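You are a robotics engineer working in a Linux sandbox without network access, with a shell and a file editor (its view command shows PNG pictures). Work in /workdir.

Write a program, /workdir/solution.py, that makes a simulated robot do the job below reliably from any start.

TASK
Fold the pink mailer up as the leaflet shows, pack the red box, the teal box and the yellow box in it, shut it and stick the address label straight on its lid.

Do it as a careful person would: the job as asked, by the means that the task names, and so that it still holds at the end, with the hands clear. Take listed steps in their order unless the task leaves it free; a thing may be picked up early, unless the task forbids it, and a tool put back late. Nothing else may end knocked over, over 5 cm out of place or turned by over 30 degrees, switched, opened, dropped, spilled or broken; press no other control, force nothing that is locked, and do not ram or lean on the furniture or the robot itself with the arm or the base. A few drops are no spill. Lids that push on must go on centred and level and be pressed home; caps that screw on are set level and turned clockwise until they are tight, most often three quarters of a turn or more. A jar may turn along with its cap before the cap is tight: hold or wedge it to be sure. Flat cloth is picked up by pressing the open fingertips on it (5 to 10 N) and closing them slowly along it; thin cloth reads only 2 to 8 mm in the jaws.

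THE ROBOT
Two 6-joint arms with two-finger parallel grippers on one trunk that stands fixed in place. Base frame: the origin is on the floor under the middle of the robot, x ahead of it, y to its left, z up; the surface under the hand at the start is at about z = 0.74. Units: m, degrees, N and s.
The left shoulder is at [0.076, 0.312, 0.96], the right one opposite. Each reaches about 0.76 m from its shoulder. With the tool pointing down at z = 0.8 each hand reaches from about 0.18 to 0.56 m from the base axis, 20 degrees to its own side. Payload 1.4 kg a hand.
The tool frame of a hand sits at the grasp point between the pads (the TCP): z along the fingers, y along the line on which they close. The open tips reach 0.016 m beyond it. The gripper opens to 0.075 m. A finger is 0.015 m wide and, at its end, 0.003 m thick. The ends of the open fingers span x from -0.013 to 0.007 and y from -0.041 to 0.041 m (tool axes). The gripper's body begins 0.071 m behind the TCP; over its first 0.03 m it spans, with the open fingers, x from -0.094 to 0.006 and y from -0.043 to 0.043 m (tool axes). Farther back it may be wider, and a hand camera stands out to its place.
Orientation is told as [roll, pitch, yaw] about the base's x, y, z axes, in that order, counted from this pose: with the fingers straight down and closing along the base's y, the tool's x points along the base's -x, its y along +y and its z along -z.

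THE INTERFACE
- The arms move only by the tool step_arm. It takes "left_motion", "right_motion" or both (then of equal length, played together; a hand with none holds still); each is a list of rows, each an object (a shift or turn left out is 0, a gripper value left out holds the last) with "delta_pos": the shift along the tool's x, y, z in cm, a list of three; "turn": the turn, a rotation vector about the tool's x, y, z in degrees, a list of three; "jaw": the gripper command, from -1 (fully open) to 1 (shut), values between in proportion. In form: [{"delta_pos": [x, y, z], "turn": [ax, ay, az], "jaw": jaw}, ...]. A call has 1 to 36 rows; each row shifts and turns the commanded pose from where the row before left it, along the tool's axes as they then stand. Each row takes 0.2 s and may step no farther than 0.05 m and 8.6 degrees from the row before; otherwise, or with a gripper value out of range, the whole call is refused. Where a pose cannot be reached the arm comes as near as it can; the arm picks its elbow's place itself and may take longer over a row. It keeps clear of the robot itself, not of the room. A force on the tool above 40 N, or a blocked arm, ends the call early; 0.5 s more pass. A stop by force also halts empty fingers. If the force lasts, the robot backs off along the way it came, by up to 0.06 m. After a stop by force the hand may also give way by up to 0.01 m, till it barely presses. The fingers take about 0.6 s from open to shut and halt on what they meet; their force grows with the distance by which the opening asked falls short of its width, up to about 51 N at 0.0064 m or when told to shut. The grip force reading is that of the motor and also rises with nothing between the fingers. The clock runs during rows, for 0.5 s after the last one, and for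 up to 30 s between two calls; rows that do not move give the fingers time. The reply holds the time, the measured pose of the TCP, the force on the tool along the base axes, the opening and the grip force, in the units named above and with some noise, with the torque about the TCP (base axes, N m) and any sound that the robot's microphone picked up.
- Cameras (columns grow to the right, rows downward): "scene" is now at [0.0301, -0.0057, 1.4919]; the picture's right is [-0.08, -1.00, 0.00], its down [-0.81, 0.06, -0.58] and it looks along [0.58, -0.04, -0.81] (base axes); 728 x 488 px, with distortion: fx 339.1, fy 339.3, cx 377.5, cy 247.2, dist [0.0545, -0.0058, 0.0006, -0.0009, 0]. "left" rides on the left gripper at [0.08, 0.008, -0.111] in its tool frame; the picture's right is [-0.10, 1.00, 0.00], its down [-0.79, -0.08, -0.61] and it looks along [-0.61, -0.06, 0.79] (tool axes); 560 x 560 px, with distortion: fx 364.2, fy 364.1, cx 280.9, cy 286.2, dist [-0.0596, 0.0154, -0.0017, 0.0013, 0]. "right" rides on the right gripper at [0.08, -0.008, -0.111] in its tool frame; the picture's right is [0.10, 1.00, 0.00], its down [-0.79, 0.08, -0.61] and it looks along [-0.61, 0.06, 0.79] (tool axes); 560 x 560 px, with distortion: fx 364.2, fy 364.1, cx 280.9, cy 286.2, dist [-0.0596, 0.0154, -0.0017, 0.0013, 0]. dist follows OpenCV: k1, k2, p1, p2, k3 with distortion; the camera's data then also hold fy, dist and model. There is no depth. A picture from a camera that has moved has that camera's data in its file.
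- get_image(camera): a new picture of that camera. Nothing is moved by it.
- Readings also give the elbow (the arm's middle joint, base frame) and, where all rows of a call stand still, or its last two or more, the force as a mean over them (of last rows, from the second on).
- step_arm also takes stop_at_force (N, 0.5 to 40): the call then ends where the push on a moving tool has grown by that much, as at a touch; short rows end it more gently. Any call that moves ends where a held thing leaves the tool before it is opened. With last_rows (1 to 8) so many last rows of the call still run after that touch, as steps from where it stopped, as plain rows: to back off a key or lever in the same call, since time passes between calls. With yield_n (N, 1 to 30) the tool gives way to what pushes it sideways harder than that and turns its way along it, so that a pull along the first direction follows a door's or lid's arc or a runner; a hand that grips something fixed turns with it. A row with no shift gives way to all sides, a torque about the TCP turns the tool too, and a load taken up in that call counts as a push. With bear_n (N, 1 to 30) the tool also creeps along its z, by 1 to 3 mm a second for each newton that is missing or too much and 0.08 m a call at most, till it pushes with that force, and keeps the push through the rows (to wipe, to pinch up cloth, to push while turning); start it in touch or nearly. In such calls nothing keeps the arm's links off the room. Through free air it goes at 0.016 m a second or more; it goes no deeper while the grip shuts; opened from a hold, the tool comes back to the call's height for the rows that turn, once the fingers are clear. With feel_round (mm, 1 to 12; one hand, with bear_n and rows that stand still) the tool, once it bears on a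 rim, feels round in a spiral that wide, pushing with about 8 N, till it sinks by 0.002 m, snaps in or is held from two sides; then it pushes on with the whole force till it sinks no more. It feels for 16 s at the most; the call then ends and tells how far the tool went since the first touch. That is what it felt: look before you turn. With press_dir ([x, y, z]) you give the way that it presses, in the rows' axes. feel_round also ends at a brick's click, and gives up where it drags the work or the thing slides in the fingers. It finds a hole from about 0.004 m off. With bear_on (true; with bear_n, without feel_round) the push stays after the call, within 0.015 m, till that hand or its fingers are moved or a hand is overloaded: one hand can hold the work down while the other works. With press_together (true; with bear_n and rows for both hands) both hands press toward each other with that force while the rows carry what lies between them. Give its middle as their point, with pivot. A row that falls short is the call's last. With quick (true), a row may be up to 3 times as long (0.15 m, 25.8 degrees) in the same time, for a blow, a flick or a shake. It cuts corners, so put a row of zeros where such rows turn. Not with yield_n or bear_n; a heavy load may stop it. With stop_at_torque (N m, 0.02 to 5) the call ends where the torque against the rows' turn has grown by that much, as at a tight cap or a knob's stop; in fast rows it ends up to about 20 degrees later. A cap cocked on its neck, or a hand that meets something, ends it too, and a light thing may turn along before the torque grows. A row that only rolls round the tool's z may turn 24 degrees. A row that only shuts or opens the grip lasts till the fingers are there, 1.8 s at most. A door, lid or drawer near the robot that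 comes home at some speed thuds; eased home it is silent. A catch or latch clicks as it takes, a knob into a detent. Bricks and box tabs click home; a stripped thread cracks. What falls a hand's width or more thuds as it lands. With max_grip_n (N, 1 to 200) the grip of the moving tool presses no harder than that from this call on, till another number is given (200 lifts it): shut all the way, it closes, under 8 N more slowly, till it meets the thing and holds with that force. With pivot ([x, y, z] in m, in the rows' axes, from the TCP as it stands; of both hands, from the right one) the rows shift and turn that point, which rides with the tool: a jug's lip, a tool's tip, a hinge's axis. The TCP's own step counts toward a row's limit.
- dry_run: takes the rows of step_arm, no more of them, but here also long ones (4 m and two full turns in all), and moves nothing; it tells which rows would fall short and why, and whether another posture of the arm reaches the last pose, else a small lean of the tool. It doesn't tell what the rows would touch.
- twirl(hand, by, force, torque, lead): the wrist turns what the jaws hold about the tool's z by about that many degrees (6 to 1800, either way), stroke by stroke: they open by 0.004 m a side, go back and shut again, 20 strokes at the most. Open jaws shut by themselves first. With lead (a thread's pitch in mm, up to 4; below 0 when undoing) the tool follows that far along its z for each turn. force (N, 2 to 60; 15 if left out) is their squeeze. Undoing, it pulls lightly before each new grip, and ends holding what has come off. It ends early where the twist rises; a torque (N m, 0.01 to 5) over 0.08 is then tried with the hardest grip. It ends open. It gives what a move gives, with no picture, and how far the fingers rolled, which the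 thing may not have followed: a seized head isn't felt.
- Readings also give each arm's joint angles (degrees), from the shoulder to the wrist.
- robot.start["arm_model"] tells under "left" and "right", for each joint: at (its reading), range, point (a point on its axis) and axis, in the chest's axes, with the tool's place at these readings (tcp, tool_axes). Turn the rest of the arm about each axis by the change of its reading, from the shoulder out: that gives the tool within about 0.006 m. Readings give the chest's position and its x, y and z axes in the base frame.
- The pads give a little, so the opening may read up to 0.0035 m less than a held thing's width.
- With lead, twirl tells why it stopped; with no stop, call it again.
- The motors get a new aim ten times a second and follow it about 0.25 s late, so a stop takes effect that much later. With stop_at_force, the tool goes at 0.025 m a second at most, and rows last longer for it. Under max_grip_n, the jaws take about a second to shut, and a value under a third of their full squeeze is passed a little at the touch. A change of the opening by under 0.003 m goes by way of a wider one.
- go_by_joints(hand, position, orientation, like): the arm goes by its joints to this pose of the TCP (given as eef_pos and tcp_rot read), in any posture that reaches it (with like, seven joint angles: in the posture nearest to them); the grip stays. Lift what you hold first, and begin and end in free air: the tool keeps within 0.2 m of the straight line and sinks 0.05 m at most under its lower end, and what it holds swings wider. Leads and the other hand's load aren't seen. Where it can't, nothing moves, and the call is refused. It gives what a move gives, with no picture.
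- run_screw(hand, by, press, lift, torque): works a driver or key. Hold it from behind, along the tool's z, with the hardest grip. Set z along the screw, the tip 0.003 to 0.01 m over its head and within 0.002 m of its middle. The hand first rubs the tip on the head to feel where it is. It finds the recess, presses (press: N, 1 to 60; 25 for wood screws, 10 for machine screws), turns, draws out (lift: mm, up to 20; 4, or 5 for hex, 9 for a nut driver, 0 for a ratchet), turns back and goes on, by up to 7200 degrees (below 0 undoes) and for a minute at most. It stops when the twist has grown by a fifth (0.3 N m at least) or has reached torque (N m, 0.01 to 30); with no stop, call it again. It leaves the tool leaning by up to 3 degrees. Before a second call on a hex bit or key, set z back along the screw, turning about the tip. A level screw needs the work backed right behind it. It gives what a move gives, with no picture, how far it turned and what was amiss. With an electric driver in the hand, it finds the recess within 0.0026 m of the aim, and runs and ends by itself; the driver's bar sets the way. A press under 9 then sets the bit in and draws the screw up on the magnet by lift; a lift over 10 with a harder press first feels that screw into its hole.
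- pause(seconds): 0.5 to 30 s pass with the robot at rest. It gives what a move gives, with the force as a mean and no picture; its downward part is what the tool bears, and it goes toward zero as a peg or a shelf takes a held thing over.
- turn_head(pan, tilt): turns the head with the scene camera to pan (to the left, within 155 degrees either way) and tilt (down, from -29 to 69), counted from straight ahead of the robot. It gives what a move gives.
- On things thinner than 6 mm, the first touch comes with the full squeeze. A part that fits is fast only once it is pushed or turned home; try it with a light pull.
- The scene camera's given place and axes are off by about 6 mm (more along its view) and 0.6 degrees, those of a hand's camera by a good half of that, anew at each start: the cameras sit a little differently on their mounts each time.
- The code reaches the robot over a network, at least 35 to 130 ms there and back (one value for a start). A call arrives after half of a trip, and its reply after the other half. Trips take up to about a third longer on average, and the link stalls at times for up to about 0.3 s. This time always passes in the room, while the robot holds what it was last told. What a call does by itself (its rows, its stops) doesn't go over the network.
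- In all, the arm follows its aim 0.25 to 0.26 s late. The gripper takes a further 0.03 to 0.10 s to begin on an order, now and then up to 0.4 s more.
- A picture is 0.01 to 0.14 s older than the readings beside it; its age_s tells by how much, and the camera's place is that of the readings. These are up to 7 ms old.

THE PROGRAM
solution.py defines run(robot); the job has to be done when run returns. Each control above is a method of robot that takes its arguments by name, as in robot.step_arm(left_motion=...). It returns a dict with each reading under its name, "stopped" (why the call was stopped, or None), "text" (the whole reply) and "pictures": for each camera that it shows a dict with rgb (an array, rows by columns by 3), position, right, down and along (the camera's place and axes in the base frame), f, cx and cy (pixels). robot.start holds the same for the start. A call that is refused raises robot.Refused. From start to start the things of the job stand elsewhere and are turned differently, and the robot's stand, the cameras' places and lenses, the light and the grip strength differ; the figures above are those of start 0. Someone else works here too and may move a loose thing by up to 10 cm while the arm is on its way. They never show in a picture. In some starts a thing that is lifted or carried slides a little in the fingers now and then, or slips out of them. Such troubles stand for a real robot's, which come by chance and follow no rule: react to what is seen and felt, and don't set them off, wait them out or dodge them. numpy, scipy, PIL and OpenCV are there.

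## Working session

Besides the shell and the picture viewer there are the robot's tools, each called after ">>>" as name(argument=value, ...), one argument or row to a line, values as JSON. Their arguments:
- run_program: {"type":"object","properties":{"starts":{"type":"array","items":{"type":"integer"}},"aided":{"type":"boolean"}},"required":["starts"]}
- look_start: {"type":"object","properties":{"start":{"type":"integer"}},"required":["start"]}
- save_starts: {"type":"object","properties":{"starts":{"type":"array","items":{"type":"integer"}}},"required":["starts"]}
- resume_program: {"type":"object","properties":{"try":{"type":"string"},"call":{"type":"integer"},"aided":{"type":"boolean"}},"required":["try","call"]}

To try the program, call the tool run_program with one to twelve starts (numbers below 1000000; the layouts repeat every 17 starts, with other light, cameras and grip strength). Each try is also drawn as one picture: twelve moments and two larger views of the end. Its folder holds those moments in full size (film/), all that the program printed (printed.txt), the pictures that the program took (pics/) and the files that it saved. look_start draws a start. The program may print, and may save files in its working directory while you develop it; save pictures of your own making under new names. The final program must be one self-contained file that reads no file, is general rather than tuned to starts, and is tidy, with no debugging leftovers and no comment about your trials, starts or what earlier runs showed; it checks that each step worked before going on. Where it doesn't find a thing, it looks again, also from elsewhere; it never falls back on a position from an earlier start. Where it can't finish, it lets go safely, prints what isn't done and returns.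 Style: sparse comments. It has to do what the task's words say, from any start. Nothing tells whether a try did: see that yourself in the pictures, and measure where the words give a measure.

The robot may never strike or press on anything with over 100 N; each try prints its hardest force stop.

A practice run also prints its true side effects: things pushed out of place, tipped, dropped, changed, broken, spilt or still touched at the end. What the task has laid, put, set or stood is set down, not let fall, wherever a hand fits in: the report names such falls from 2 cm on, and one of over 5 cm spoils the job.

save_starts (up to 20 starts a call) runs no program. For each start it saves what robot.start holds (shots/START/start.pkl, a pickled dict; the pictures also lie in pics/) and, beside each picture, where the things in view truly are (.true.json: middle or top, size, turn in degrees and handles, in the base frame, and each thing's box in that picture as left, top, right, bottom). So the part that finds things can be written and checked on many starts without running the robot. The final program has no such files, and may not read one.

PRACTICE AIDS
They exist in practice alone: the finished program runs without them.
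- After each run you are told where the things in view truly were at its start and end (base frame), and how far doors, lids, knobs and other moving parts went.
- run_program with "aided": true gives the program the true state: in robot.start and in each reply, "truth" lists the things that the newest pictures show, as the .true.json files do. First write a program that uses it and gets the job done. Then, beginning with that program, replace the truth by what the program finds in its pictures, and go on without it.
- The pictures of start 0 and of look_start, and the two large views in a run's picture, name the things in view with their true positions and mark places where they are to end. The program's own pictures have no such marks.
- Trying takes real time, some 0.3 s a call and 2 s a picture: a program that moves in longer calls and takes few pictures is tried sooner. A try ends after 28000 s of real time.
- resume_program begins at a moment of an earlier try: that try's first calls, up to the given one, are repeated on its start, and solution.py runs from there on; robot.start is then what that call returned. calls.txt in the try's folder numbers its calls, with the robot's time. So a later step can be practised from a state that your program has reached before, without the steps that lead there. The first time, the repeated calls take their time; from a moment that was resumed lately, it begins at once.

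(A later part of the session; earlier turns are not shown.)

```bash
cd /workdir && cat src/e_cal.py src/f_plan.py
```

```text
FLAT = {'x': 0.02, 'y': 0.02, 'a': 5}


def find_blank(rig):
    view = rig.view()
    fit = Fit(view, locate(view, rig.mailer, range(0, 360, 6), 0.3), FLAT, (0.006, 0.5), (10, 6, 4, 4))
    if fit.share < 0.7 or fit.count < 100:
        raise Trouble('the flat mailer was not found')
    view.p, view.R = view.moved(fit.e)
    rig.mailer, rig.scene_error, rig.table = fit.state, rig.scene_error + fit.e, survey(view, fit.state)
    rig.whites['scene'] = table_colour(view)


def lookouts(rig, arm, view):
    """Varied poses from which the hand's camera sees much of the blank's outline."""
    chance = np.random.RandomState(0)
    edge = rim(rig.mailer)[0][silhouette(rig.view(), rig.mailer)[0]]
    inward = bearing(edge.mean(0) - shoulder(arm.side))
    out = []
    for heading, back, aside in ((0, 10, 0), (45, 0, 25), (85, 15, 0), (70, 40, -10), (0, 40, 15), (-70, 35, 10), (-85, 5, 0), (-45, 10, -30), (0, 5, -20)):
        R = turn(Z, inward) @ tool(heading, -back, aside)
        best = (40, None)
        for tip in chance.uniform([0.28, -0.2, 0.82], [0.52, 0.2, 0.86], (150, 3)) + [0, rig.mailer['y'], 0]:
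            body = np.vstack(hand_parts(0)) @ R.T + tip - R @ TIP
            if body[:, 0].max() > 0.6 or body[:, 0].min() < 0.2 or arm.room(tip, R) < 10 or tip[1] * arm.side < -0.2:
                continue
            view.p, view.R = tip + R @ (view.mount[0] - TIP), R @ view.mount[1]
            near = edge[((edge - view.p) @ view.R[:, 2] > 0.05) & (norm(edge - view.p) < 0.4)]
            near = near[view.open_at(view.project(near))] if len(near) else near
            if len(near) > 40:
                score = len(near) * np.linalg.svd(near - near.mean(0))[1][1] ** 0.5 * chance.uniform(1, 1.3)
                best = max(best, (score, tip), key=lambda b: b[0])
        if best[1] is not None:
            out.append((best[1], R))
    return out


def fit_arm(arm, seen):
    def misses(x):
        out = [x]
        for q, mount, pivot, p, R, weight in seen:
            mp, mR = arm.camera(q, mount, x * ARM_ERROR)
            r = weight @ np.r_[mp + mR @ pivot - p - R @ pivot, turn_of(mR @ R.T)]
            out.append(r / (1 + r @ r / 25) ** 0.4)
        return np.concatenate(out)
    return least_squares(misses, arm.error / ARM_ERROR, max_nfev=12).x * ARM_ERROR


def calibrate(rig, arm):
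    """Finds the arm's errors by looking at the flat blank from several sides."""
    seen, slips, whites = [], [], []
    for tip, R in lookouts(rig, arm, rig.view(arm)):
        try:
            rig.move({arm: [(tip, R, SHUT)]}, speed=0.18, spin=35)
        except Stop:
            continue
        slips.append((arm.lead, arm.q - arm.want))
        view = rig.view(arm)
        reaches = (24, 16, 10, 6, 4) if len(seen) > 2 else (64, 48, 36, 24, 16, 10, 6, 4)
        fit = Fit(view, rig.mailer, {}, (0.012, 4) if len(seen) < 3 else (0.006, 1.5), reaches)
        if fit.share > 0.7 and fit.count > 50:
            noise = np.linalg.inv(fit.info + np.diag([1e3] * 3 + [0.01] * 3)) + np.diag([0.0008] * 3 + [0.15] * 3) ** 2
            seen.append((arm.q, view.mount, view.pivot @ view.R, *view.moved(fit.e), np.linalg.inv(np.linalg.cholesky(noise))))
            arm.error = fit_arm(arm, seen)
            whites.append(table_colour(view))
    if len(seen) < 5:
        raise Trouble(f'the {arm.name} arm could not be calibrated')
    rig.whites[arm.name] = np.median(whites, 0)
    lead, miss = np.array(slips).transpose(1, 0, 2)
    spread = lead - lead.mean(0)
    arm.lag = arm.lag - (spread * miss).sum(0) / ((spread ** 2).sum(0) + 2)
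    note('cal', arm.name, len(seen))
    park(rig, arm)


class Table:
    """What stands round the mailer: the table's near edge, and the distance to low, middling and tall things."""

    def __init__(self, near, things):
        self.near = near
        things = [*things, (0.125, GRID[..., 0] < 0.17)]
        self.maps = [(height, cv2.distanceTransform((~mask).astype(np.uint8), cv2.DIST_L2, 5) * CELL) for height, mask in things]

    def clearance(self, P, skip=0):
        i, j = (np.clip((P[..., k] - GRID[0, 0, k]) / CELL + 0.5, 0, GRID.shape[k] - 1).astype(int) for k in (0, 1))
        return np.min([np.maximum(away[i, j], P[..., 2] - TABLE - height) for height, away in self.maps[skip:]], 0)


def morph(mask, how, size):
    return cv2.morphologyEx(mask.astype(np.uint8), how, np.ones((size, size), np.uint8)) > 0


def survey(view, state):
    """Coloured things are low, dark ones middling, and printed ones at the back of the table tall."""
    uv = view.project(GRID)
    mailer = morph(view.fill(outlines(state)), cv2.MORPH_DILATE, 13).astype(np.uint8)
    seen = view.open_at(uv) & (view.sample(mailer, uv) == 0)
    colour = cv2.GaussianBlur(view.sample(view.log, uv), (0, 0), 0.7) - table_colour(view)
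    r, g, b = np.moveaxis(colour, -1, 0)
    x = GRID[..., 0]
    strip = (x[:, 0] > 0.15) & (x[:, 0] < 0.33), abs(GRID[0, :, 1] + 0.1) < 0.3
    step = np.where(seen[2:] & seen[:-2], g[2:] - g[:-2], 0)[strip[0][1:-1]][:, strip[1]]
    edges = np.flatnonzero((step > 0.15).mean(1) > 0.2)
    near = x[strip[0], 0][edges.max()] if len(edges) else 0.19
    seen &= x > near + 0.012
    low = morph(seen & ((np.ptp(colour, axis=-1) > 0.24) | (r + b - 2 * g > 0.13) & (g < -0.5)), cv2.MORPH_OPEN, 3)
    low = morph(low, cv2.MORPH_CLOSE, 7)
    dark = morph(seen & (g < -0.62) & ~low, cv2.MORPH_OPEN, 5)
    lines = view.sample(cv2.morphologyEx(view.log[..., 1], cv2.MORPH_BLACKHAT, np.ones((5, 5), np.uint8)), uv) > 0.07
    lines = morph(lines & seen & (x > 0.6) & ~morph(low | dark, cv2.MORPH_DILATE, 9), cv2.MORPH_CLOSE, 15)
    return Table(near, [(0.04, low), (0.08, dark), (0.3, morph(morph(lines, cv2.MORPH_OPEN, 3), cv2.MORPH_DILATE, 7))])


PLACES = corners(np.arange(0.29, 0.48, 0.015), np.arange(-0.32, 0.13, 0.02), np.arange(-120, 121, 10))
HULL = np.vstack([corners((-0.094, -0.045, 0.007), (-0.045, 0, 0.045), (-0.06, -0.1)), corners((-0.028, 0.007), (-0.01, 0.01), (-0.01,)),
                  rod([0.087, 0, -0.12], [-0.044, 0, -0.17], 0.025)[np.r_[0:6, 14:20]]]) - TIP


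def place_of(state):
    return np.array([state['x'], state['y'], state['a']])


def spread(P, places):
    """Points of the mailer's frame at each of the places (x, y, a)."""
    Q = Rot.from_euler('z', places[:, 2:], degrees=True).as_matrix()
    return P @ Q.transpose(0, 2, 1) + (places * [1, 1, 0])[:, None], Q


def standing(rig, places):
    """The mm to spare round the mailer at these places."""
    P = spread(rim({**rig.mailer, **HOME})[0][::3], places)[0]
    base = spread(corners((-0.056, 0.056), (-0.09, 0.09), (0,)), places)[0]
    return np.minimum(rig.table.clearance(P).min(1), base[..., 0].min(1) - rig.table.near + 0.01) * 1000


class Way:
    """A path for one hand, whose margin to the arm's limits and to things nearby can be weighed."""

    def __init__(self, frame, points):
        self.frame, self.points, self.arm = frame, points, frame.arm
        self.tips, self.axes = [], []
        for p, R, *_ in frame.path(points, HOME):
            self.tips.append(p)
            self.axes.append(self.axes[-1] if R is None else R)
        self.tips, self.axes = np.array(self.tips), np.array(self.axes)
        self.wrists = self.tips - self.axes @ (WRIST + TIP)

    def margin(self, places, skip=0):
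        table = self.frame.rig.table
        tips, Q = spread(self.tips, places)
        hull = spread((HULL @ self.axes.transpose(0, 2, 1) + self.tips[:, None]).reshape(-1, 3), places)[0]
        ledge = np.where(tips[..., 2] < TABLE + 0.003, tips[..., 0] - table.near - 0.02, 1).min(1)
        free = np.min([table.clearance(hull, skip).min(1), table.clearance(tips, skip).min(1) - 0.02, ledge], 0)
        return np.minimum(self.arm.room(tips, Q[:, None] @ self.axes).min(1), free * 700)


def margins(job, places):
    """job: ways for the working hand, then (if any) for the holding hand. Gives the margin of each pair at each place."""
    work = np.array([way.margin(places) for way in job[0]]).T[:, :, None]
    if len(job) == 1:
        return work
    score = np.minimum(work, np.array([way.margin(places) for way in job[1]]).T[:, None])
    left = unit(90 - places[:, 2])
    for (i, a), (j, b) in product(enumerate(job[0]), enumerate(job[1])):
        apart = (a.wrists[:, None] - b.wrists).reshape(-1, 3)
        crossed = (left @ apart.T * a.arm.side).min(1) + 0.05
        score[:, i, j] = np.minimum(score[:, i, j], np.minimum(norm(apart).min() - 0.14, crossed) * 500) if a.arm is not b.arm else -99
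    return score


def slide(rig, goal, count=24):
    """Places from here to the goal, the middle of the mailer's bounds moving along the clearest of some arcs."""
    start, t = place_of(rig.mailer), np.linspace(0, 1, count + 1)[:, None]
    a = start[2] + wrap(goal[2] - start[2]) * t
    turned = spread(rim({**rig.mailer, **HOME})[0], np.c_[0 * t, 0 * t, a])[0]
    middle = (turned.max(1) + turned.min(1))[:, :2] / 2
    line = (start[:2] + middle[0]) * (1 - t) + (goal[:2] + middle[-1]) * t - middle
    arcs = [np.c_[line + 4 * t * (1 - t) * bow, a] for bow in sorted(product((-0.03, 0, 0.03), repeat=2), key=norm)]
    spare = [np.minimum(standing(rig, path)[2:], 12).min() for path in arcs]
    return arcs[np.argmax(spare)], max(spare)


def best_place(rig, jobs, reached=None):
    """A place that suits the first job and, as far as may be, those after it. `reached` rates the way there."""
    places = PLACES[standing(rig, PLACES) > 8]
    if not len(places):
        raise Trouble('there is no room to work on the mailer')
    score = np.minimum(margins(jobs[0], places).max((1, 2)), 14)
    places, score = places[score > score.max() - 4], score[score > score.max() - 4]
    for job in jobs[1:]:
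        score = score + 0.4 * np.clip(margins(job, places).max((1, 2)), 0, 12)
    off = places - place_of(rig.mailer)
    score = score + 0.1 * np.minimum(standing(rig, places), 25) - 20 * norm(off[:, :2]) - abs(wrap(off[:, 2])) / 12
    ranked = np.argsort(-score)[:12]
    paths = [slide(rig, places[k]) for k in ranked]
    return places[ranked[np.argmax([score[k] + min(spare, 6, reached(path) if reached else 6) for k, (path, spare) in zip(ranked, paths)])]]


BALLS = np.array([(-2, 0, -6, 8), (-10, 0, -26, 19), (-22, 0, -48, 30), (-20, 0, -90, 46), (-66, 0, -90, 46), (-44, 0, -150, 40),
                  (-44, 0, -200, 45), (-44, 0, -256, 45), (87, 0, -136, 24), (30, 0, -140, 16)]) / 1000


def balls(tips, axes):
    return BALLS[:, :3] @ np.swapaxes(axes, -1, -2) + tips[..., None, :]


def route(rig, arm, goal, R, width):
    """The shortest of some paths for the tip that keeps the hand clear of the mailer, the things and the other hand."""
    other = rig.other(arm)
    arm.point = other.point = TIP
    start, R0 = arm.aim()
    card, by = cKDTree(surface(rig.mailer)), turn_of(R0.T @ R)
    rolls = solve(arm.side, np.array([start, goal]), np.array([R0, R]))[0][:, 5]
    if abs(by[2] + arm.side * (rolls[1] - rolls[0])) > 180:
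        by = by * (1 - 360 / norm(by))
    radii = BALLS[:, 3] + np.r_[max(width / 2, arm.load + 0.005), width / 2, width / 2, np.zeros(len(BALLS) - 3)]
    middle = np.array([rig.mailer['x'], rig.mailer['y'], TABLE])
    up = lambda p, z: np.array([*p[:2], max(p[2], TABLE + z)])
    vias = [[]] + [[up(start, z), up(goal, z)] for z in (0.09, 0.15, 0.2, 0.27)]
    for via in (middle + r * unit(a) + z * Z for a in range(0, 360, 30) for r, z in ((0.14, 0.12), (0.23, 0.15))):
        vias += [[via], [up(start, 0.11), via, up(goal, 0.11)]]
    best = (np.inf,)
    for via in vias:
        points = np.array([start, *via, goal])
        s = np.r_[0, np.cumsum(norm(np.diff(points, axis=0)) + 1e-4)]
        if s[-1] > best[0]:
            continue
        t = np.linspace(0, s[-1], 30)
        tips = np.array([np.interp(t, s, p) for p in points.T]).T
        axes = R0 @ Rot.from_rotvec(t[:, None] / s[-1] * by, degrees=True).as_matrix()
        C = balls(tips, axes)
        apart = (norm(C[:, :, None] - balls(*other.aim())) - BALLS[:, 3]).min(2)
        free = (np.min([card.query(C)[0], rig.table.clearance(C), C[..., 2] - TABLE, apart - 0.015], 0) - radii).min(1)
        need = np.minimum(0.025, np.minimum(free[0] + 0.25 * t, free[-1] + 0.25 * t[::-1]))
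        cost = s[-1] + 40 * (need - free).max() + 0.05 * max(0, 3 - arm.room(tips, axes)[1:-1].min())
        if cost < best[0]:
            best = (cost, points, s, (need - free).max())
    _, points, s, lack = best
    if lack > 0.01: note('!! route', arm.name, lack * 1000)
    stops = np.union1d(s[1:], [s[-1] / 2] if norm(by) > 150 else [])
    return [(np.array([np.interp(k, s, p) for p in points.T]), R0 @ turn(by, k / s[-1])) for k in stops]


def travel(rig, goals):
    """goals: arm -> (place of the tip, axes, opening), the last two None if they stay."""
    paths = {}
    for arm, (p, R, opening, *_) in goals.items():
        opening = arm.opening if opening is None else opening
        first, *rest = route(rig, arm, p, arm.aim()[1] if R is None else R, max(opening, arm.width))
        paths[arm] = [(*first, opening, 0 * Z), *rest]
    rig.move(paths, speed=0.2, spin=38, free=True)


def park(rig, *arms):
    homes = {rig.left: (np.array([0.23, 0.33, 0.96]), tool(0), None), rig.right: (np.array([0.2, -0.47, 0.96]), tool(-25), None)}
    goals = {arm: homes[arm] for arm in arms if norm(arm.aim()[0] - homes[arm][0]) > 0.02}
    if goals:
        travel(rig, goals)
```

```bash
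cd /workdir && cat src/g_move.py src/h_fold.py
```

```text
FREE = (0, 0, 0)


def estimate(view, state, free, near):
    free = {**{name: 3 for name in ('back', 'lid', 'flap') if state.get(name) and state.get('lid', 0) < 80}, **free}
    if near:
        return Fit(view, state, {**FLAT, **free}, (0.001, 0.2))
    best = None
    for wide in (False, True):
        if wide:
            state = locate(view, state, state['a'] + np.arange(-60, 61, 5), 0.2)
            free = {**free, **({'back': 10} if 'back' in free else {})}
        for _ in range(2):
            fit = Fit(view, unfold(view, state, free), {**FLAT, **{k: min(d, 6) for k, d in free.items()}}, (0.0005, 0.05), (10, 6, 4, 4))
            state = {**state, **{k: fit.state[k] for k in FLAT}}
            best = fit if best is None or fit.share > best.share else best
            if best.share > 0.88:
                return best
    return best


def look(rig, arm=None, **free):
    """Updates the mailer's place and the creases named in `free`; tells whether the picture agreed."""
    view = rig.view(arm)
    fit = estimate(view, rig.mailer, free, arm)
    note('   look', rig.nview, np.array([(fit.state[k] - rig.mailer[k]) * (1000 if k in 'xy' else 1) for k in 'xya']), *[f'{short(k)}{fit.state.get(k, 0):.0f}' for k in fit.keys[3:]], fit.count, fit.share)
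    if fit.share < (0.55 if arm else 0.7) or fit.count < (25 if arm else 80):
        return False
    rig.mailer = fit.state
    if not arm:
        rig.table = survey(view, rig.mailer)
    return True


def unmoved(rig, arm, **free):
    """A last look, with the hand's camera or else the head's: is the mailer still where the hand is heading?"""
    before = rig.mailer
    for camera in (arm, None):
        rig.mailer = before
        seen = look(rig, camera, **free)
        off = place_of(rig.mailer) - place_of(before)
        near = norm(off[:2]) < 0.015 and abs(wrap(off[2])) < 8
        if seen and near:
            break
    return near


def check(rig, arm, **free):
    if not unmoved(rig, arm, **free):
        raise Trouble('the mailer has moved')


def overlook(rig, **free):
    park(rig, *rig.arms)
    if not look(rig, **free) and not look(rig, **free):
        raise Trouble('the mailer is out of sight or out of shape')


def reaching(arm, tip):
    """A hand that leans towards its shoulder as far as it must to get there."""
    out = tip - shoulder(arm.side)
    lean = -unit(bearing(out)) * np.interp(norm(out[:2]), [0.3, 0.42, 0.5, 0.58, 0.65], [0, 8, 18, 33, 48])
    return tool(np.clip(bearing(out), -25, 25), *lean[:2])


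SPOTS = np.array([(u, v, 0) for u in (-25, 25) for v in (-185, -122, -60, 0, 60, 122, 185)]
                 + [(u, v, 0) for u in (-86, 87, 145, 200, 254) for v in (-50, 0, 50)]) / 1000


def drag(rig, path):
    """Slides the flat blank under two fingertips, as far along the path as one hold reaches."""
    P = spread(SPOTS + TABLE * Z, path)[0]
    R = [np.array([[reaching(arm, p) for p in row] for row in P]) for arm in rig.arms]
    far = [norm((P - shoulder(arm.side))[..., :2]) for arm in rig.arms]
    firm = (P[..., 0] > max(0.26, rig.table.near + 0.03)) & (rig.table.clearance(P + 0.06 * Z) > 0.024)
    ok = [(arm.room(P, axes) > 6) & firm & (r < 0.56) for arm, axes, r in zip(rig.arms, R, far)]
    wrists = [P - axes @ (WRIST + TIP) for axes in R]
    apart, span = wrists[0][:, :, None] - wrists[1][:, None], norm(SPOTS[:, None] - SPOTS)
    good = np.cumprod(ok[0][:, :, None] & ok[1][:, None] & (norm(apart) > 0.18) & (apart[..., 1] > 0.1) & (span > 0.135), axis=0)
    strain = (good * (np.maximum(far[0] - 0.44, 0)[:, :, None] + np.maximum(far[1] - 0.44, 0)[:, None])).max(0)
    pair = np.unravel_index(np.argmax(good.sum(0) * np.minimum(span, 0.36) - 5 * strain), span.shape)
    n = good[:, pair[0], pair[1]].sum()
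    note('drag', SPOTS[pair[0]] * 1000, SPOTS[pair[1]] * 1000, n)
    if n < 2:
        raise Trouble('the hands cannot slide the blank')
    tracks = {arm: (P[:n, i], axes[:n, i]) for arm, axes, i in zip(rig.arms, R, pair)}
    rig.move({arm: [(p[0] + 0.08 * Z, axes[0], SHUT), (p[0] + 0.012 * Z,)] for arm, (p, axes) in tracks.items()}, free=True)
    rig.move({arm: [(p[0],), (None, None, None, -5 * Z)] for arm, (p, axes) in tracks.items()}, speed=0.05)
    every = int(np.clip(0.025 / max(norm(np.diff(p, axis=0)).max() for p, axes in tracks.values()), 1, n - 1))
    paths = {}
    for arm, (p, axes) in tracks.items():
        way = np.gradient(p, axis=0)
        push = 3 * way / (norm(way)[:, None] + 1e-6) - 5 * Z
        paths[arm] = [(None, None, None, push[0])] + [(p[k], axes[k], None, push[k]) for k in (*range(every, n - 1, every), n - 1)]
    rig.move(paths, speed=0.2, tag='dragged')
    rig.move({arm: [(None, None, None, -2 * Z), (arm.pose()[0] + 0.07 * Z, None, None, 0 * Z)] for arm in rig.arms})
    rig.mailer.update(zip('xya', path[n - 1]))


def lead(m, point, path):
    """Moves the mailer along the path with the hand that holds it at this point."""
    poses = [m.path([point], dict(zip('xya', place)))[0] for place in path]
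    every = max(1, int(1 / max(norm(poses[1][0] - poses[0][0]) / 0.025, abs(path[1, 2] - path[0, 2]) / 6, 0.1)))
    m.rig.move({m.arm: poses[every:-1:every] + poses[-1:]}, tag='led')
    m.rig.mailer.update(zip('xya', path[-1]))


def carry(rig, path):
    """Grips the standing front wall and leads the mailer along the path, as far as one grip reaches."""
    ways = [Way(Frame(rig, arm, -58, v, 0, flip), [(0, 0, 100, (90, 0, lean), 0.05), (0, 0, 32)])
            for arm in rig.arms for flip in (1, -1) for v in (-45, 45) for lean in (-25, 0, 15, 30)]
    spare = np.minimum.accumulate(np.array([way.margin(path) for way in ways]), axis=1)
    counts = (spare > 4).sum(1)
    k = np.argmax([n + min(row[n - 1], 15) / 20 - abs(way.points[0][3][2]) / 200 for n, row, way in zip(counts, spare, ways)])
    m, (above, low), n = ways[k].frame, ways[k].points, counts[k]
    note('carry', m.arm.name, m.at * 1000, m.flip, above, n)
    if n < 3:
        raise Trouble('no hand can take the mailer by its front wall')
    m.reach(above)
    if not look(rig, m.arm):
        return
    m.go((0, 0, 70), low, speed=0.08, free=True)
    m.go((*low, None, SHUT), wait=2)
    lead(m, (0, 0, 34, above[3]), (path + np.linspace(place_of(rig.mailer) - path[0], 0, len(path)))[:n])
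    m.go((*low, None, 0.04), low, low, (0, 0, 100))


def arrange(rig, *jobs):
    """Brings the mailer to where the first job can be done, and gives the best ways of doing it."""
    goal = None
    for attempt in range(7):
        here = place_of(rig.mailer)
        score = margins(jobs[0], here[None])[0]
        there = goal is not None and norm(goal[:2] - here[:2]) < 0.012 and abs(wrap(goal[2] - here[2])) < 4
        if score.max() > (9 if attempt < 3 else 4) or there and score.max() > 0:
            best = np.unravel_index(np.argmax(np.minimum(score, 15) + score / 100), score.shape)
            note('   ways', best, score.max())
            return [ways[k] for ways, k in zip(jobs[0], best)]
        goal = best_place(rig, jobs)
        note('goal', goal * [1000, 1000, 1], score.max(), margins(jobs[0], goal[None]).max(), slide(rig, goal)[1])
        park(rig, *rig.arms)
        (carry if rig.mailer.get('front', 0) > 60 else drag)(rig, slide(rig, goal)[0])
        overlook(rig)
    raise Trouble('the mailer could not be brought within reach')


def arc(radius, deg):
    return np.array([radius * np.cos(np.radians(deg)), 0, radius * np.sin(np.radians(deg))])


def ways(rig, creases, points, arms=None):
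    return [Way(Frame(rig, arm, *crease, flip), points) for crease in creases for arm in arms or rig.arms for flip in (1, -1)]


def holds(rig, spots, hands):
    return [Way(Frame(rig, arm), [(*spot, 0, hand)]) for arm in rig.arms for spot in spots for hand in hands]


def press(way, force):
    x, y, _, hand = way.points[0]
    way.frame.reach((x, y, 90, hand, SHUT))
    way.frame.go((x, y, 12), free=True)
    way.frame.go((x, y, 0), (x, y, 0, None, None, (0, 0, -force)), speed=0.05, tag='press')


def release(way):
    x, y = way.points[0][:2]
    way.frame.go((x, y, 0, None, None, FREE), (x, y, 100), free=True)


def insist(m, point, push, done, most, least=2):
    """Pushes harder and harder at a point until done(tip) holds."""
    for force in np.arange(least, most + 1, 2):
        m.go((*point, None, None, tuple(np.multiply(push, force))), tag='insist')
        if done(m.tip()):
            return True
    return False


EDGES = {'front': (61.5, [(-56, v, 180) for v in (-45, 45)]), 'flap': (56.2, [(227.3, v, 0) for v in (-35, 35)])}


def pinch_job(rig, name):
    length, creases = EDGES[name]
    return [ways(rig, creases, [(length - 35, 0, 0, (90, 0, 0)), (length + 3, 0, 0), (length - 42, 0, 20, (90, -36, 0))])]


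def pinch(m, name):
    """One fingertip bears on the card by the crease, the other grips the free edge and is rolled up with it."""
    rig, arm, length = m.rig, m.arm, EDGES[name][0]
    x = length - 34.5
    m.reach((x, 0, 40, (90, 1.5, 0), OPEN))
    if not look(rig, arm, **{name: 5}):
        return False
    m.go((x, 0, 20), (x, 0, 9), speed=0.05, free=True)
    m.go((x, 0, -1), (x, 0, -1, None, None, (0, 0, -24)), speed=0.04)
    m.go((x, 0, -1, None, length / 1000 - 0.01), wait=3, max_grip_n=20, tag='squeeze')
    inner = TIP + Y * m.flip * arm.width / 2
    m.go((m.tip()[0] - arm.width * 500, 0, 0, (90, -36, 0), None, (0, 0, -19)), spin=40, max_grip_n=12, point=inner, tag='rolled')
    held = arm.width > length / 1000 - 0.004
    x, _, z = m.local(arm.aim()[0] + arm.aim()[1] @ (TIP - arm.point))
    m.go((x, 0, z, None, arm.width, FREE), (x + 10, 0, z + 12, None, OPEN))
    m.go((x + 15, 0, 60, (90, -10, 0), OPEN), max_grip_n=200, free=True, tag='left it')
    if held:
        rig.mailer[name] = 15
    return held


def raise_edge(rig, name, *later):
    for attempt in range(8):
        way, = arrange(rig, pinch_job(rig, name), *later)
        park(rig, rig.other(way.arm))
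        if pinch(way.frame, name):
            return
        if attempt % 2:
            overlook(rig)
    raise Trouble(f'the {name} panel could not be raised')


def front_job(rig):
    sweep = [(76, 0, 5, (90, 18, 0)), (56, 0, 5), *[arc(60, a) - (5, 0, 12) for a in (30, 50)], *[arc(48, a) for a in (70, 95, 120, 140, 158)]]
    return [ways(rig, [(-56, v, 180) for v in (-40, 40)], sweep),
            holds(rig, [(32, v) for v in (-55, 55)], [(h, x, y) for h in (90, -90) for x, y in ((22, 0), (12, 20), (12, -20), (0, 30), (0, -30))])]


def front_wall(rig):
    raise_edge(rig, 'front', front_job(rig))
    work, hold = arrange(rig, front_job(rig))
    m, (start, *sweep) = work.frame, work.points
    m.reach((76, 0, 60, start[3], SHUT))
    press(hold, 12)
    look(rig, m.arm, front=8)
    m.go(start, speed=0.08, free=True)
    for p in sweep:
        m.go(p, speed=0.08, tag='sweep')
    insist(m, sweep[-1], (-0.3, 0, -1), lambda p: bearing(p[::2] - [0, 2]) > 152, 7)
    m.go((-40, 0, 45, None, None, FREE), (10, 0, 78), (50, 0, 90), tag='back')
    release(hold)
    rig.mailer.update({'front': 87, 'Lfront ear': -20, 'Rfront ear': -20})
    overlook(rig, **{side + 'front ear': 6 for side in 'LR'})


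SCOOP = [(224, 0, 10, (90, 25, 0), 0.036), (193, 0, 11), (185, 0, 50), (166, 0, 97, (90, 25, 0, 22))]
LIFT = [(deg, (90, lean, 0, 22)) for deg, lean in ((30, 25), (48, 22), (66, 15), (85, 5), (104, -4))]
BEHIND = [(190, 0, 175, (90, 25, 0, 22), SHUT), (212, 0, 125), (205, 0, 60, (90, 30, 0)), (180, 0, 14, (90, 33, 0)), (135, 0, 12), (60, 0, 32), arc(48, 68)]
OVER = [(*arc(48, 85), (90, 30, 0)), arc(48, 100), (*arc(48, 118), (90, 20, 0)), arc(48, 143), arc(48, 166)]


def back_job(rig):
    return [ways(rig, [(56, v, 0) for v in (-40, 0, 40)], SCOOP + [(*arc(208, deg), hand) for deg, hand in LIFT] + BEHIND + OVER),
            holds(rig, [(-5, v) for v in (-55, 55)], [(h, x, y) for h in (90, -90) for x, y in ((-20, 0), (-19, 20), (-19, -20))])]


def tuck_flap(rig):
    raise_edge(rig, 'flap', back_job(rig))


def back_wall(rig):
    """Scoops up the flap, pulls lid and back wall upright by it, then pushes the wall over from behind."""
    work, hold = arrange(rig, back_job(rig))
    m, (start, *scoop) = work.frame, SCOOP
    m.reach((start[0], 0, 60, *start[3:]))
    press(hold, 11)
    look(rig, m.arm, flap=8)
    m.go(start, speed=0.08, free=True)
    m.go(*scoop, speed=0.08, tag='scoop')
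    m.go((176, 0, 91, None, SHUT), wait=3, tag='grip')
    for deg, hand in LIFT:
        m.go((*arc(norm(m.tip()[::2]), deg), hand, None, tuple(arc(2, deg))), speed=0.1)
    radius = norm(m.tip()[::2])
    m.go((*arc(radius, 85), (90, 8, 0, 22), None, FREE), (*arc(radius, 68), (90, 20, 0, 22)))
    m.go((*arc(radius, 68), None, 0.03), arc(radius + 50, 62), tag='off')
    rig.mailer.update(back=40, lid=2, flap=4)
    look(rig, back=10, lid=10, flap=10)
    m.go(*BEHIND[:4], free=True, tag='behind')
    m.go(*BEHIND[4:], speed=0.08, tag='up')
    m.go(*[(*p, None, None)[:5] + (push,) for p, push in zip(OVER, ((-1, 0, 0), (-1.5, 0, -0.5), (-2, 0, -1), (-3, 0, -4)))], speed=0.08, tag='up')
    x, y = hold.points[0][:2]
    hold.frame.go((x, y, 3, None, None, FREE), (x - 30, y, 75), (x - 140, y, 110), tag='gone')
    m.go((*arc(48, 160), None, None, (-1, 0, -8)), speed=0.08)
    insist(m, OVER[-1], (-0.1, 0, -1), lambda p: p[2] < 13, 20, 8)
    m.go((*arc(48, 160), None, None, (0, 0, -2)), (*arc(48, 140), None, None, FREE), arc(50, 115), (*arc(52, 85), (90, 30, 0)), arc(60, 50), (90, 0, 50), (120, 0, 140), tag='back')
    rig.mailer.update(back=80, lid=-5, flap=1)
    overlook(rig, back=10, lid=6, flap=6, **{side + 'back ear': 10 for side in 'LR'})
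```

```bash
cd /workdir && cat src/i_side.py src/j_pack.py
```

```text
def pushing(points, force):
    """Adds a push along the way to each of the points."""
    way = np.gradient([p[:3] for p in points], axis=0)
    return [(*p, None, None)[:5] + (tuple(force * d / norm(d)),) for p, d in zip(points, way)]


def rolled(point, deg):
    """A point of the mailer when that is rolled onto the far edge of its base."""
    x, y, z, hand, *rest = point
    return (*(turn(X, deg) @ [x, y + 91, z] - 91 * Y), (hand[0], hand[1], hand[2] - deg), *rest)


def inner_finger(x, y, z, hand, opening):
    return (*([x, y, z] + tool(*hand) @ Y * opening * 500), hand, opening)


ROLL = 20
GRIP = (-58, -55, 32)
UPRIGHT = (27, 89, 32, (0, -40, 10))
BACK_EAR = [(105, 165, 60, (0, 0, 40)), (95, 126, 16), (67, 130, 22, (0, -15, 40)), (42, 127, 32, (0, -25, 40)), (25, 110, 30, (15, -30, 40)),
            (19, 86, 23, (30, -30, 40)), (24, 66, 15, (45, -30, 40)), (38, 54, 7, (60, -30, 30))]
FRONT_EAR = [(-116, 112, 85, (0, 0, 20)), (-114, 112, 36), (-78, 122, 36), (-52, 122, 36, (0, -10, 20)), (-29, 110, 34),
             (-20, 93, 34, (0, -15, 20)), (-21, 74, 34), (-35, 57, 34, (10, -10, 10))]
SIDE = [(inner_finger(-16, y, z, (0, -18, lean), opening), roll) for y, z, lean, opening, roll in (
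    (245, 20, 40, 0, ROLL), (240, -28, 40, 0, ROLL), (205, -28, 40, 0, ROLL), (202, 3, 40, 0, ROLL), (190, 32, 40, 0, ROLL), (157, 73, 40, 0, ROLL),
    (118, 94, 30, 0.02, ROLL / 2), (70, 92, 20, 0.07, 0), (52, 66, 18, 0.07, 0), (56, 47, 14, 0.055, 0), (63, 30, 6, 0.036, 0), (71, 8, 0, 0.026, 0))]


def side_job(rig, side, points, roll=0):
    frames = [Frame(rig, arm, flip=side) for arm in rig.arms]
    hands = [(heading, 0, lean) for heading in (90, -90) for lean in (-20, -5)]
    return [[Way(m, points) for m in frames],
            [Way(m, [(*GRIP[:2], 100, hand, 0.05), (*GRIP, hand), rolled((*GRIP, hand), roll)]) for m in frames for hand in hands]]


def ears_job(rig, side):
    return side_job(rig, side, BACK_EAR + FRONT_EAR)


def wall_job(rig, side):
    return side_job(rig, side, [rolled(*p) for p in SIDE] + [UPRIGHT], ROLL)


def take(hold):
    m, (above, low) = hold.frame, hold.points[:2]
    m.reach(above)
    look(m.rig, m.arm)
    m.go((*low[:2], 70), low, speed=0.08, free=True)
    m.go((*low, SHUT), wait=3, tag='take')


def let_go(hold):
    above, low = hold.points[:2]
    hold.frame.go((*low, 0.04, FREE), low, low, above)


def straighten(m):
    """Pulls the back wall upright by its ear."""
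    state = m.rig.mailer
    low = spot(state, SIDES[m.flip] + 'back ear', 88, 118 * m.flip) * [1, m.flip, 1]
    hand = (0, 50 - state['back'], 10)
    m.reach((*low - tool(*hand) @ Z * 65, hand, 0.04))
    m.go(low, speed=0.08, free=True)
    m.go((*low, None, SHUT), wait=3, tag='ear')
    m.go((*UPRIGHT, None, (0, 0, -1)), speed=0.04, spin=15, tag='upright')
    m.go((*UPRIGHT, 0.04, FREE), UPRIGHT, UPRIGHT, UPRIGHT[:3] - tool(*UPRIGHT[3]) @ Z * 70, tag='off')
    state['back'] = 88


def ears(rig, side):
    work, hold = arrange(rig, ears_job(rig, side), wall_job(rig, side))
    m, name = work.frame, SIDES[side]
    take(hold)
    m.reach((*BACK_EAR[0], SHUT))
    look(rig, m.arm)
    m.go(BACK_EAR[1], speed=0.08, free=True)
    m.go(*pushing(BACK_EAR[2:], 1), speed=0.08, tag='ear')
    m.go(*[(x, y, 9, hand, None, FREE) for x, y, _, hand in BACK_EAR[-2:3:-1]], (28, 122, 12), (15, 150, 85), speed=0.08, tag='back')
    m.go(FRONT_EAR[0], free=True)
    m.go(FRONT_EAR[1], speed=0.08, free=True)
    m.go(*pushing(FRONT_EAR[2:], 1), speed=0.08, tag='ear')
    m.go((*FRONT_EAR[-2], None, None, FREE), (*FRONT_EAR[-3], None), (-28, 118, 36), (-28, 125, 100), speed=0.08, tag='back')
    rig.mailer.update({name + 'back ear': 78, name + 'front ear': 78})
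    let_go(hold)
    overlook(rig, back=6, **{name + 'back ear': 15, name + 'front ear': 15})


def squeeze(m):
    for opening in (0.013, 0.008, SHUT, 0.008):
        m.go((-16, 88, 9, None, opening, FREE), wait=2, tag='sq')
    m.go((-16, 88, 9, None, 0.025), (-16, 88, 9), (-16, 88, 85), tag='off')


def seat(m):
    """Presses on the top of a double wall till both its tabs have clicked."""
    before = m.rig.clicks
    m.reach((0, 87, 85, (-60, -8, 0), SHUT))
    look(m.rig, m.arm)
    m.go((0, 87, 68), speed=0.05, free=True)
    for force in (10, 16, 22):
        m.go((0, 87, 63, None, None, (0, 0, -force)), speed=0.04, wait=1, tag='top')
        if m.rig.clicks >= before + 2:
            break
    m.go((0, 87, 64, None, None, FREE), (-10, 87, 100))
    return m.rig.clicks - before


def side_wall(rig, side):
    work, hold = arrange(rig, wall_job(rig, side))
    m, name, held = work.frame, SIDES[side], hold.points[1]
    take(hold)
    if rig.mailer['back'] < 85:
        straighten(m)
    m.reach((*work.points[0][:2], 160, *work.points[0][3:]))
    look(rig, m.arm)
    hold.frame.go(rolled(held, ROLL), speed=0.05, spin=20, tag='rolled')
    m.go(*work.points[:2], free=True)
    for p, (_, roll) in zip(pushing(work.points[2:-1], 0.5), SIDE[2:]):
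        rig.move({m.arm: m.path([p]), hold.arm: hold.frame.path([rolled(held, roll)])}, speed=0.08, tag='side' if p[2] < 50 else None)
    squeeze(m)
    rig.mailer.update({name + part: 90 for part in ('outer', 'top', 'inner', 'back ear', 'front ear')})
    let_go(hold)
    park(rig, hold.arm)
    seat(m)
    overlook(rig, back=6)


GOODS = {'teal': np.array([0.05, 0.05, 0.02]), 'yellow': np.array([0.055, 0.045, 0.018]), 'red': np.array([0.1, 0.04, 0.018])}
BOARD, FLOOR = 0.01, 0.0016


def blobs(view, mask, least):
    """The outlines of a mask's larger parts: each filled, and as points where nothing hides it."""
    mask = morph(morph(mask & (view.hidden == 0), cv2.MORPH_OPEN, 3), cv2.MORPH_CLOSE, 5)
    near = cv2.dilate(cv2.copyMakeBorder(view.hidden[1:-1, 1:-1], 1, 1, 1, 1, cv2.BORDER_CONSTANT, value=255), np.ones((5, 5), np.uint8))
    found = cv2.findContours(mask.astype(np.uint8), cv2.RETR_EXTERNAL, cv2.CHAIN_APPROX_NONE)[0]
    for line in sorted(found, key=cv2.contourArea, reverse=True)[:6]:
        edge = line[near[line[:, 0, 1], line[:, 0, 0]] == 0, 0]
        if cv2.contourArea(line) > least and len(edge) > 20:
            yield cv2.drawContours(np.zeros_like(near), [line], 0, 1, -1) > 0, edge[::1 + len(edge) // 120].astype(float)


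def outside(points, P):
    n = (np.roll(P, -1, 0) - P)[:, ::-1] * [1, -1]
    return dot(points[:, None] - P, n / (norm(n)[:, None] + 1e-9)).max(1)


def fit_cuboid(view, blob, size, pose, start, firm=0.02):
    """Fits the values for pose(values) to a blob that holds a box's top and any part of its shaded sides.
    Gives how well they agree, how much of the top is in view, and the values."""
    region, edge = blob

    def hulls(x):
        centre, R = pose(x)
        uv = view.project(corners(*np.outer(size, [-0.5, 0.5])) @ R.T + centre)
        return [P[cv2.convexHull(P.astype(np.float32), returnPoints=False)[:, 0]] for P in (uv[1::2], uv)]

    def miss(x):
        top, whole = (outside(edge, P) + 0.7 for P in hulls(x))
        return np.r_[np.minimum(top, 0) + np.maximum(whole, 0) + 0.03 * whole, firm * (x - start)]
    x = least_squares(miss, start, loss='soft_l1', max_nfev=20).x
    top, whole = (cv2.fillConvexPoly(np.zeros_like(view.hidden), np.round(P * 8).astype(np.int32), 1, shift=3) > 0 for P in hulls(x))
    seen = top & (view.hidden == 0)
    return (seen & region).sum() / (1 + (seen | region & ~whole).sum()), seen.sum() / (1 + cv2.contourArea(hulls(x)[0].astype(np.float32))), x


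def tinted(view, name):
    r, g, b = np.moveaxis(view.log - view.white, -1, 0)
    return {'teal': (r - g < -0.1) & (b - g > -0.2), 'yellow': (b - g < -0.3) & (r - g < 0.38), 'red': (r - g > 0.45) & (abs(b - g) < 0.25),
            'board': (g < np.percentile(g, 90) - 0.5) & (r - g < 0.3) & (b - g > 0.3 * (r - g) - 0.01)}[name]


def see_box(view, name):
    """The place of a box that lies flat, or None. Cloths have the same colours, so off the board the fit must be better."""
    size, best, board = GOODS[name], (0.7, None), tinted(view, 'board')
    for blob in blobs(view, tinted(view, name), 120):
        ring = morph(blob[0], cv2.MORPH_DILATE, 13) & ~morph(blob[0], cv2.MORPH_DILATE, 5) & (view.hidden == 0)
        level = BOARD if board[ring].sum() > 0.3 * ring.sum() else 0
        z = TABLE + level + size[2] / 2
        centre = view.onto(np.argwhere(blob[0]).mean(0)[::-1], z)[0]
        area = blob[0].sum() * (norm(centre - view.p) / view.K[0, 0]) ** 2 / size[0] / size[1]
        if norm(centre - shoulder(1)) > 0.78 or not 0.2 < area < 2.5:
            continue
        for a in range(0, 180, 30):
            share, seen, x = fit_cuboid(view, blob, size, lambda x: (centre + x * [0.001, 0.001, 0], turn(Z, x[2])), np.r_[0, 0, a])
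            if seen > (0.5 if level else 0.9) and share + 5 * level > best[0]:
                best = (share + 5 * level, dict(zip('xya', (*centre[:2] + x[:2] / 1000, x[2])), level=level))
    return best[1]


def vantages(rig, arm):
    """Pictures of the table: from the head, with the head turned, then from above with a hand."""
    park(rig, *rig.arms)
    yield rig.view()
    rig.call('turn_head', pan=25 * arm.side, tilt=60)
    view = rig.view()
    rig.call('turn_head', pan=0, tilt=60)
    yield view
    for x, y in ((0.3, 0.36), (0.42, 0.36), (0.36, 0.14)):
        travel(rig, {arm: (np.array([x, y * arm.side - 0.09, 0.97]), tool(0, nod=15), OPEN)})
        yield rig.view(arm)


def find(rig, arm, see, what):
    for view in vantages(rig, arm):
        found = see(view)
        if found:
            return found
    raise Trouble(f'the {what} was not found')


# for each box: the place of the middle of its back face in the mailer, and the hands that may put it there
SLOTS = {'teal': ((57, -37), [(0, 0, 7, 40)]), 'yellow': ((57, 28), [(0, 0, 0, 40)]),
         'red': ((-3, 0), [(heading, 10, 0, nod) for heading in (90, -90) for nod in (0, 15, 30)])}


def bite(hand, z=0):
    """From a box's foot to the fingertips."""
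    return unit(hand[0]) * hand[3] / 8 + Z * (z + 9 - hand[3] / 20)


def slot_ways(rig, name):
    (u, v), hands = SLOTS[name]
    return [Way(Frame(rig, rig.left, u, v), [(*bite(hand, 85) - 24 * X, hand), tuple(bite(hand) - 24 * X)]) for hand in hands]


def pack_job(rig, name):
    return [slot_ways(rig, name)]


def grips(rig, name, box):
    """Margin, frame at the box, width and way into the mailer for each possible grip, the best first."""
    out, arm, here = [], rig.left, place_of(rig.mailer)[None]
    for way, turned in product(slot_ways(rig, name), (0, 90, 180, 270)):
        hand = way.points[0][3]
        width = GOODS[name][int((hand[0] + turned) % 180 == 0)]
        m = Frame(rig, arm, way=turned, thing=box)
        pick = Way(m, [(*bite(hand, box['level'] * 1000 + z), (hand[0], 0, 0, hand[3])) for z in (60, 0)])
        if width < 0.06:
            out.append((min(pick.margin(place_of(box)[None], 1)[0], way.margin(here)[0]), pick, width, way))
    return sorted(out, key=lambda g: -min(g[0], 10) - g[0] / 50 - g[2] * 200)


def fetch(rig, name, box):
    """Hooks two fingertips behind a box that lies too far off, and draws it nearer."""
    arm, level = rig.left, box['level'] * 1000
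    out = np.array([box['x'], box['y'], 0]) - shoulder(arm.side) * [1, 1, 0]
    quarter = round(wrap(bearing(out) - box['a']) / 90)
    m, x = Frame(rig, arm, way=90 * quarter, thing=box), GOODS[name][quarter % 2] * 500
    if norm(out) < 0.48:
        raise Trouble(f'the {name} box lies where it cannot be gripped')
    m.reach((x + 22, 0, level + 60, (0, 0, 0, 42), 0.035))
    m.go((x + 22, 0, level + 9), speed=0.06, free=True)
    m.go((x + 4 - min(130, (norm(out) - 0.46) * 1000), 0, level + 9), speed=0.06)
    m.go((*m.tip() + (15, 0, 0),), (*m.tip() + (15, 0, 70),))


def pick_up(rig, name):
    """Gives the way into the mailer, once the box is in the hand."""
    arm = rig.left
    box = find(rig, arm, lambda view: see_box(view, name), name + ' box')
    margin, pick, width, way = grips(rig, name, box)[0]
    note('box', name, place_of(box) * [1000, 1000, 1], box['level'] * 1000, margin, width * 1000, pick.points[0][3])
    if margin < 2:
        return fetch(rig, name, box)
    m, (above, low) = pick.frame, pick.points
    m.reach((*above, min(OPEN, width + 0.024)))
    m.go((*low[:2], low[2] + 30), speed=0.08, free=True)
    seen = see_box(rig.view(arm), name) or see_box(rig.view(), name)
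    if seen is None or norm(place_of(seen)[:2] - place_of(box)[:2]) > 0.015:
        return m.go(above)
    note('   seen', (place_of(seen) - place_of(box)) * [1000, 1000, 1], seen['level'])
    box.update({k: (box[k] + seen[k]) / 2 for k in 'xy'})
    m.go((*low[:2], low[2] + 20), low, speed=0.06, tag='down')
    m.go((*low, SHUT), wait=3, tag='grip')
    held = abs(arm.width + 0.001 - width) < 0.004
    m.go(*[(*low, OPEN)] * (3 - 3 * held), (*low[:2], 75), speed=0.1, free=True, tag='lifted')
    return way if held and arm.width > width - 0.005 else None


def lay_in(rig, name, way):
    """Sets the held box down in its place. Tells whether it is still in the hand when it gets there."""
    m, arm, above = way.frame, way.arm, way.points[0]
    size = min((GOODS[name], GOODS[name][[1, 0, 2]]), key=lambda size: abs(size[1] - arm.width - 0.001))
    hand, width, arm.load = above[3], size[1], size[0] / 2
    depth = size[hand[0] // 90 % 2] * 1000
    look(rig)
    for attempt in range(4):
        m.reach(above)
        if arm.width < width - 0.005:
            return False
        if unmoved(rig, arm):
            break
    tilt = tool(*hand) @ tool(0, nod=hand[3]).T
    height = -(corners(*np.outer(size, [-500, 500])) @ tilt.T)[:, 2].min()
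    x, y, z = [-depth / 2, 0, FLOOR * 1000 + height] + tilt @ (bite((0, 0, 0, hand[3])) - Z * size[2] * 500)
    clear = -18 if hand[0] == 0 else 0
    m.go((x + clear, y, z + 75, hand), (x + clear, y, z + 26), speed=0.06, tag='in')
    m.go((x + clear, y, z + 3), (x, y, z + 2), (x, y, z, None, None, (0, 0, -2)), speed=0.04, tag='laid')
    if m.tip()[2] > z + 5:
        m.go((x, y, z), wait=5, max_grip_n=3, tag='ease')
    m.go((x, y, z, None, width + 0.005, FREE), wait=3, max_grip_n=200, tag='open')
    m.go((x, y, 35), (x + clear, y, 100), speed=0.08, free=True, tag='out')
    return True


def packed(rig, name):
    """Whether a scene picture shows the box's colour within the mailer's rim."""
    overlook(rig)
    view = rig.view()
    Q = turn(Z, rig.mailer['a'])
    inside = view.fill([np.array([[-54, -84, 62], [58, -84, 62], [58, 84, 62], [-54, 84, 62]]) / 1000 @ Q.T + place_of(rig.mailer) * [1, 1, 0] + TABLE * Z]) > 0
    note('   packed', (morph(tinted(view, name), cv2.MORPH_OPEN, 3) & inside).sum())
    return (morph(tinted(view, name), cv2.MORPH_OPEN, 3) & inside).sum() > 150


def pack(rig, name):
    for attempt in range(5):
        arrange(rig, pack_job(rig, name), *[pack_job(rig, other) for other in GOODS])
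        way = pick_up(rig, name)
        if way:
            lay_in(rig, name, way)
            rig.left.load = 0
            if packed(rig, name):
                return
    raise Trouble(f'the {name} box could not be packed')
```

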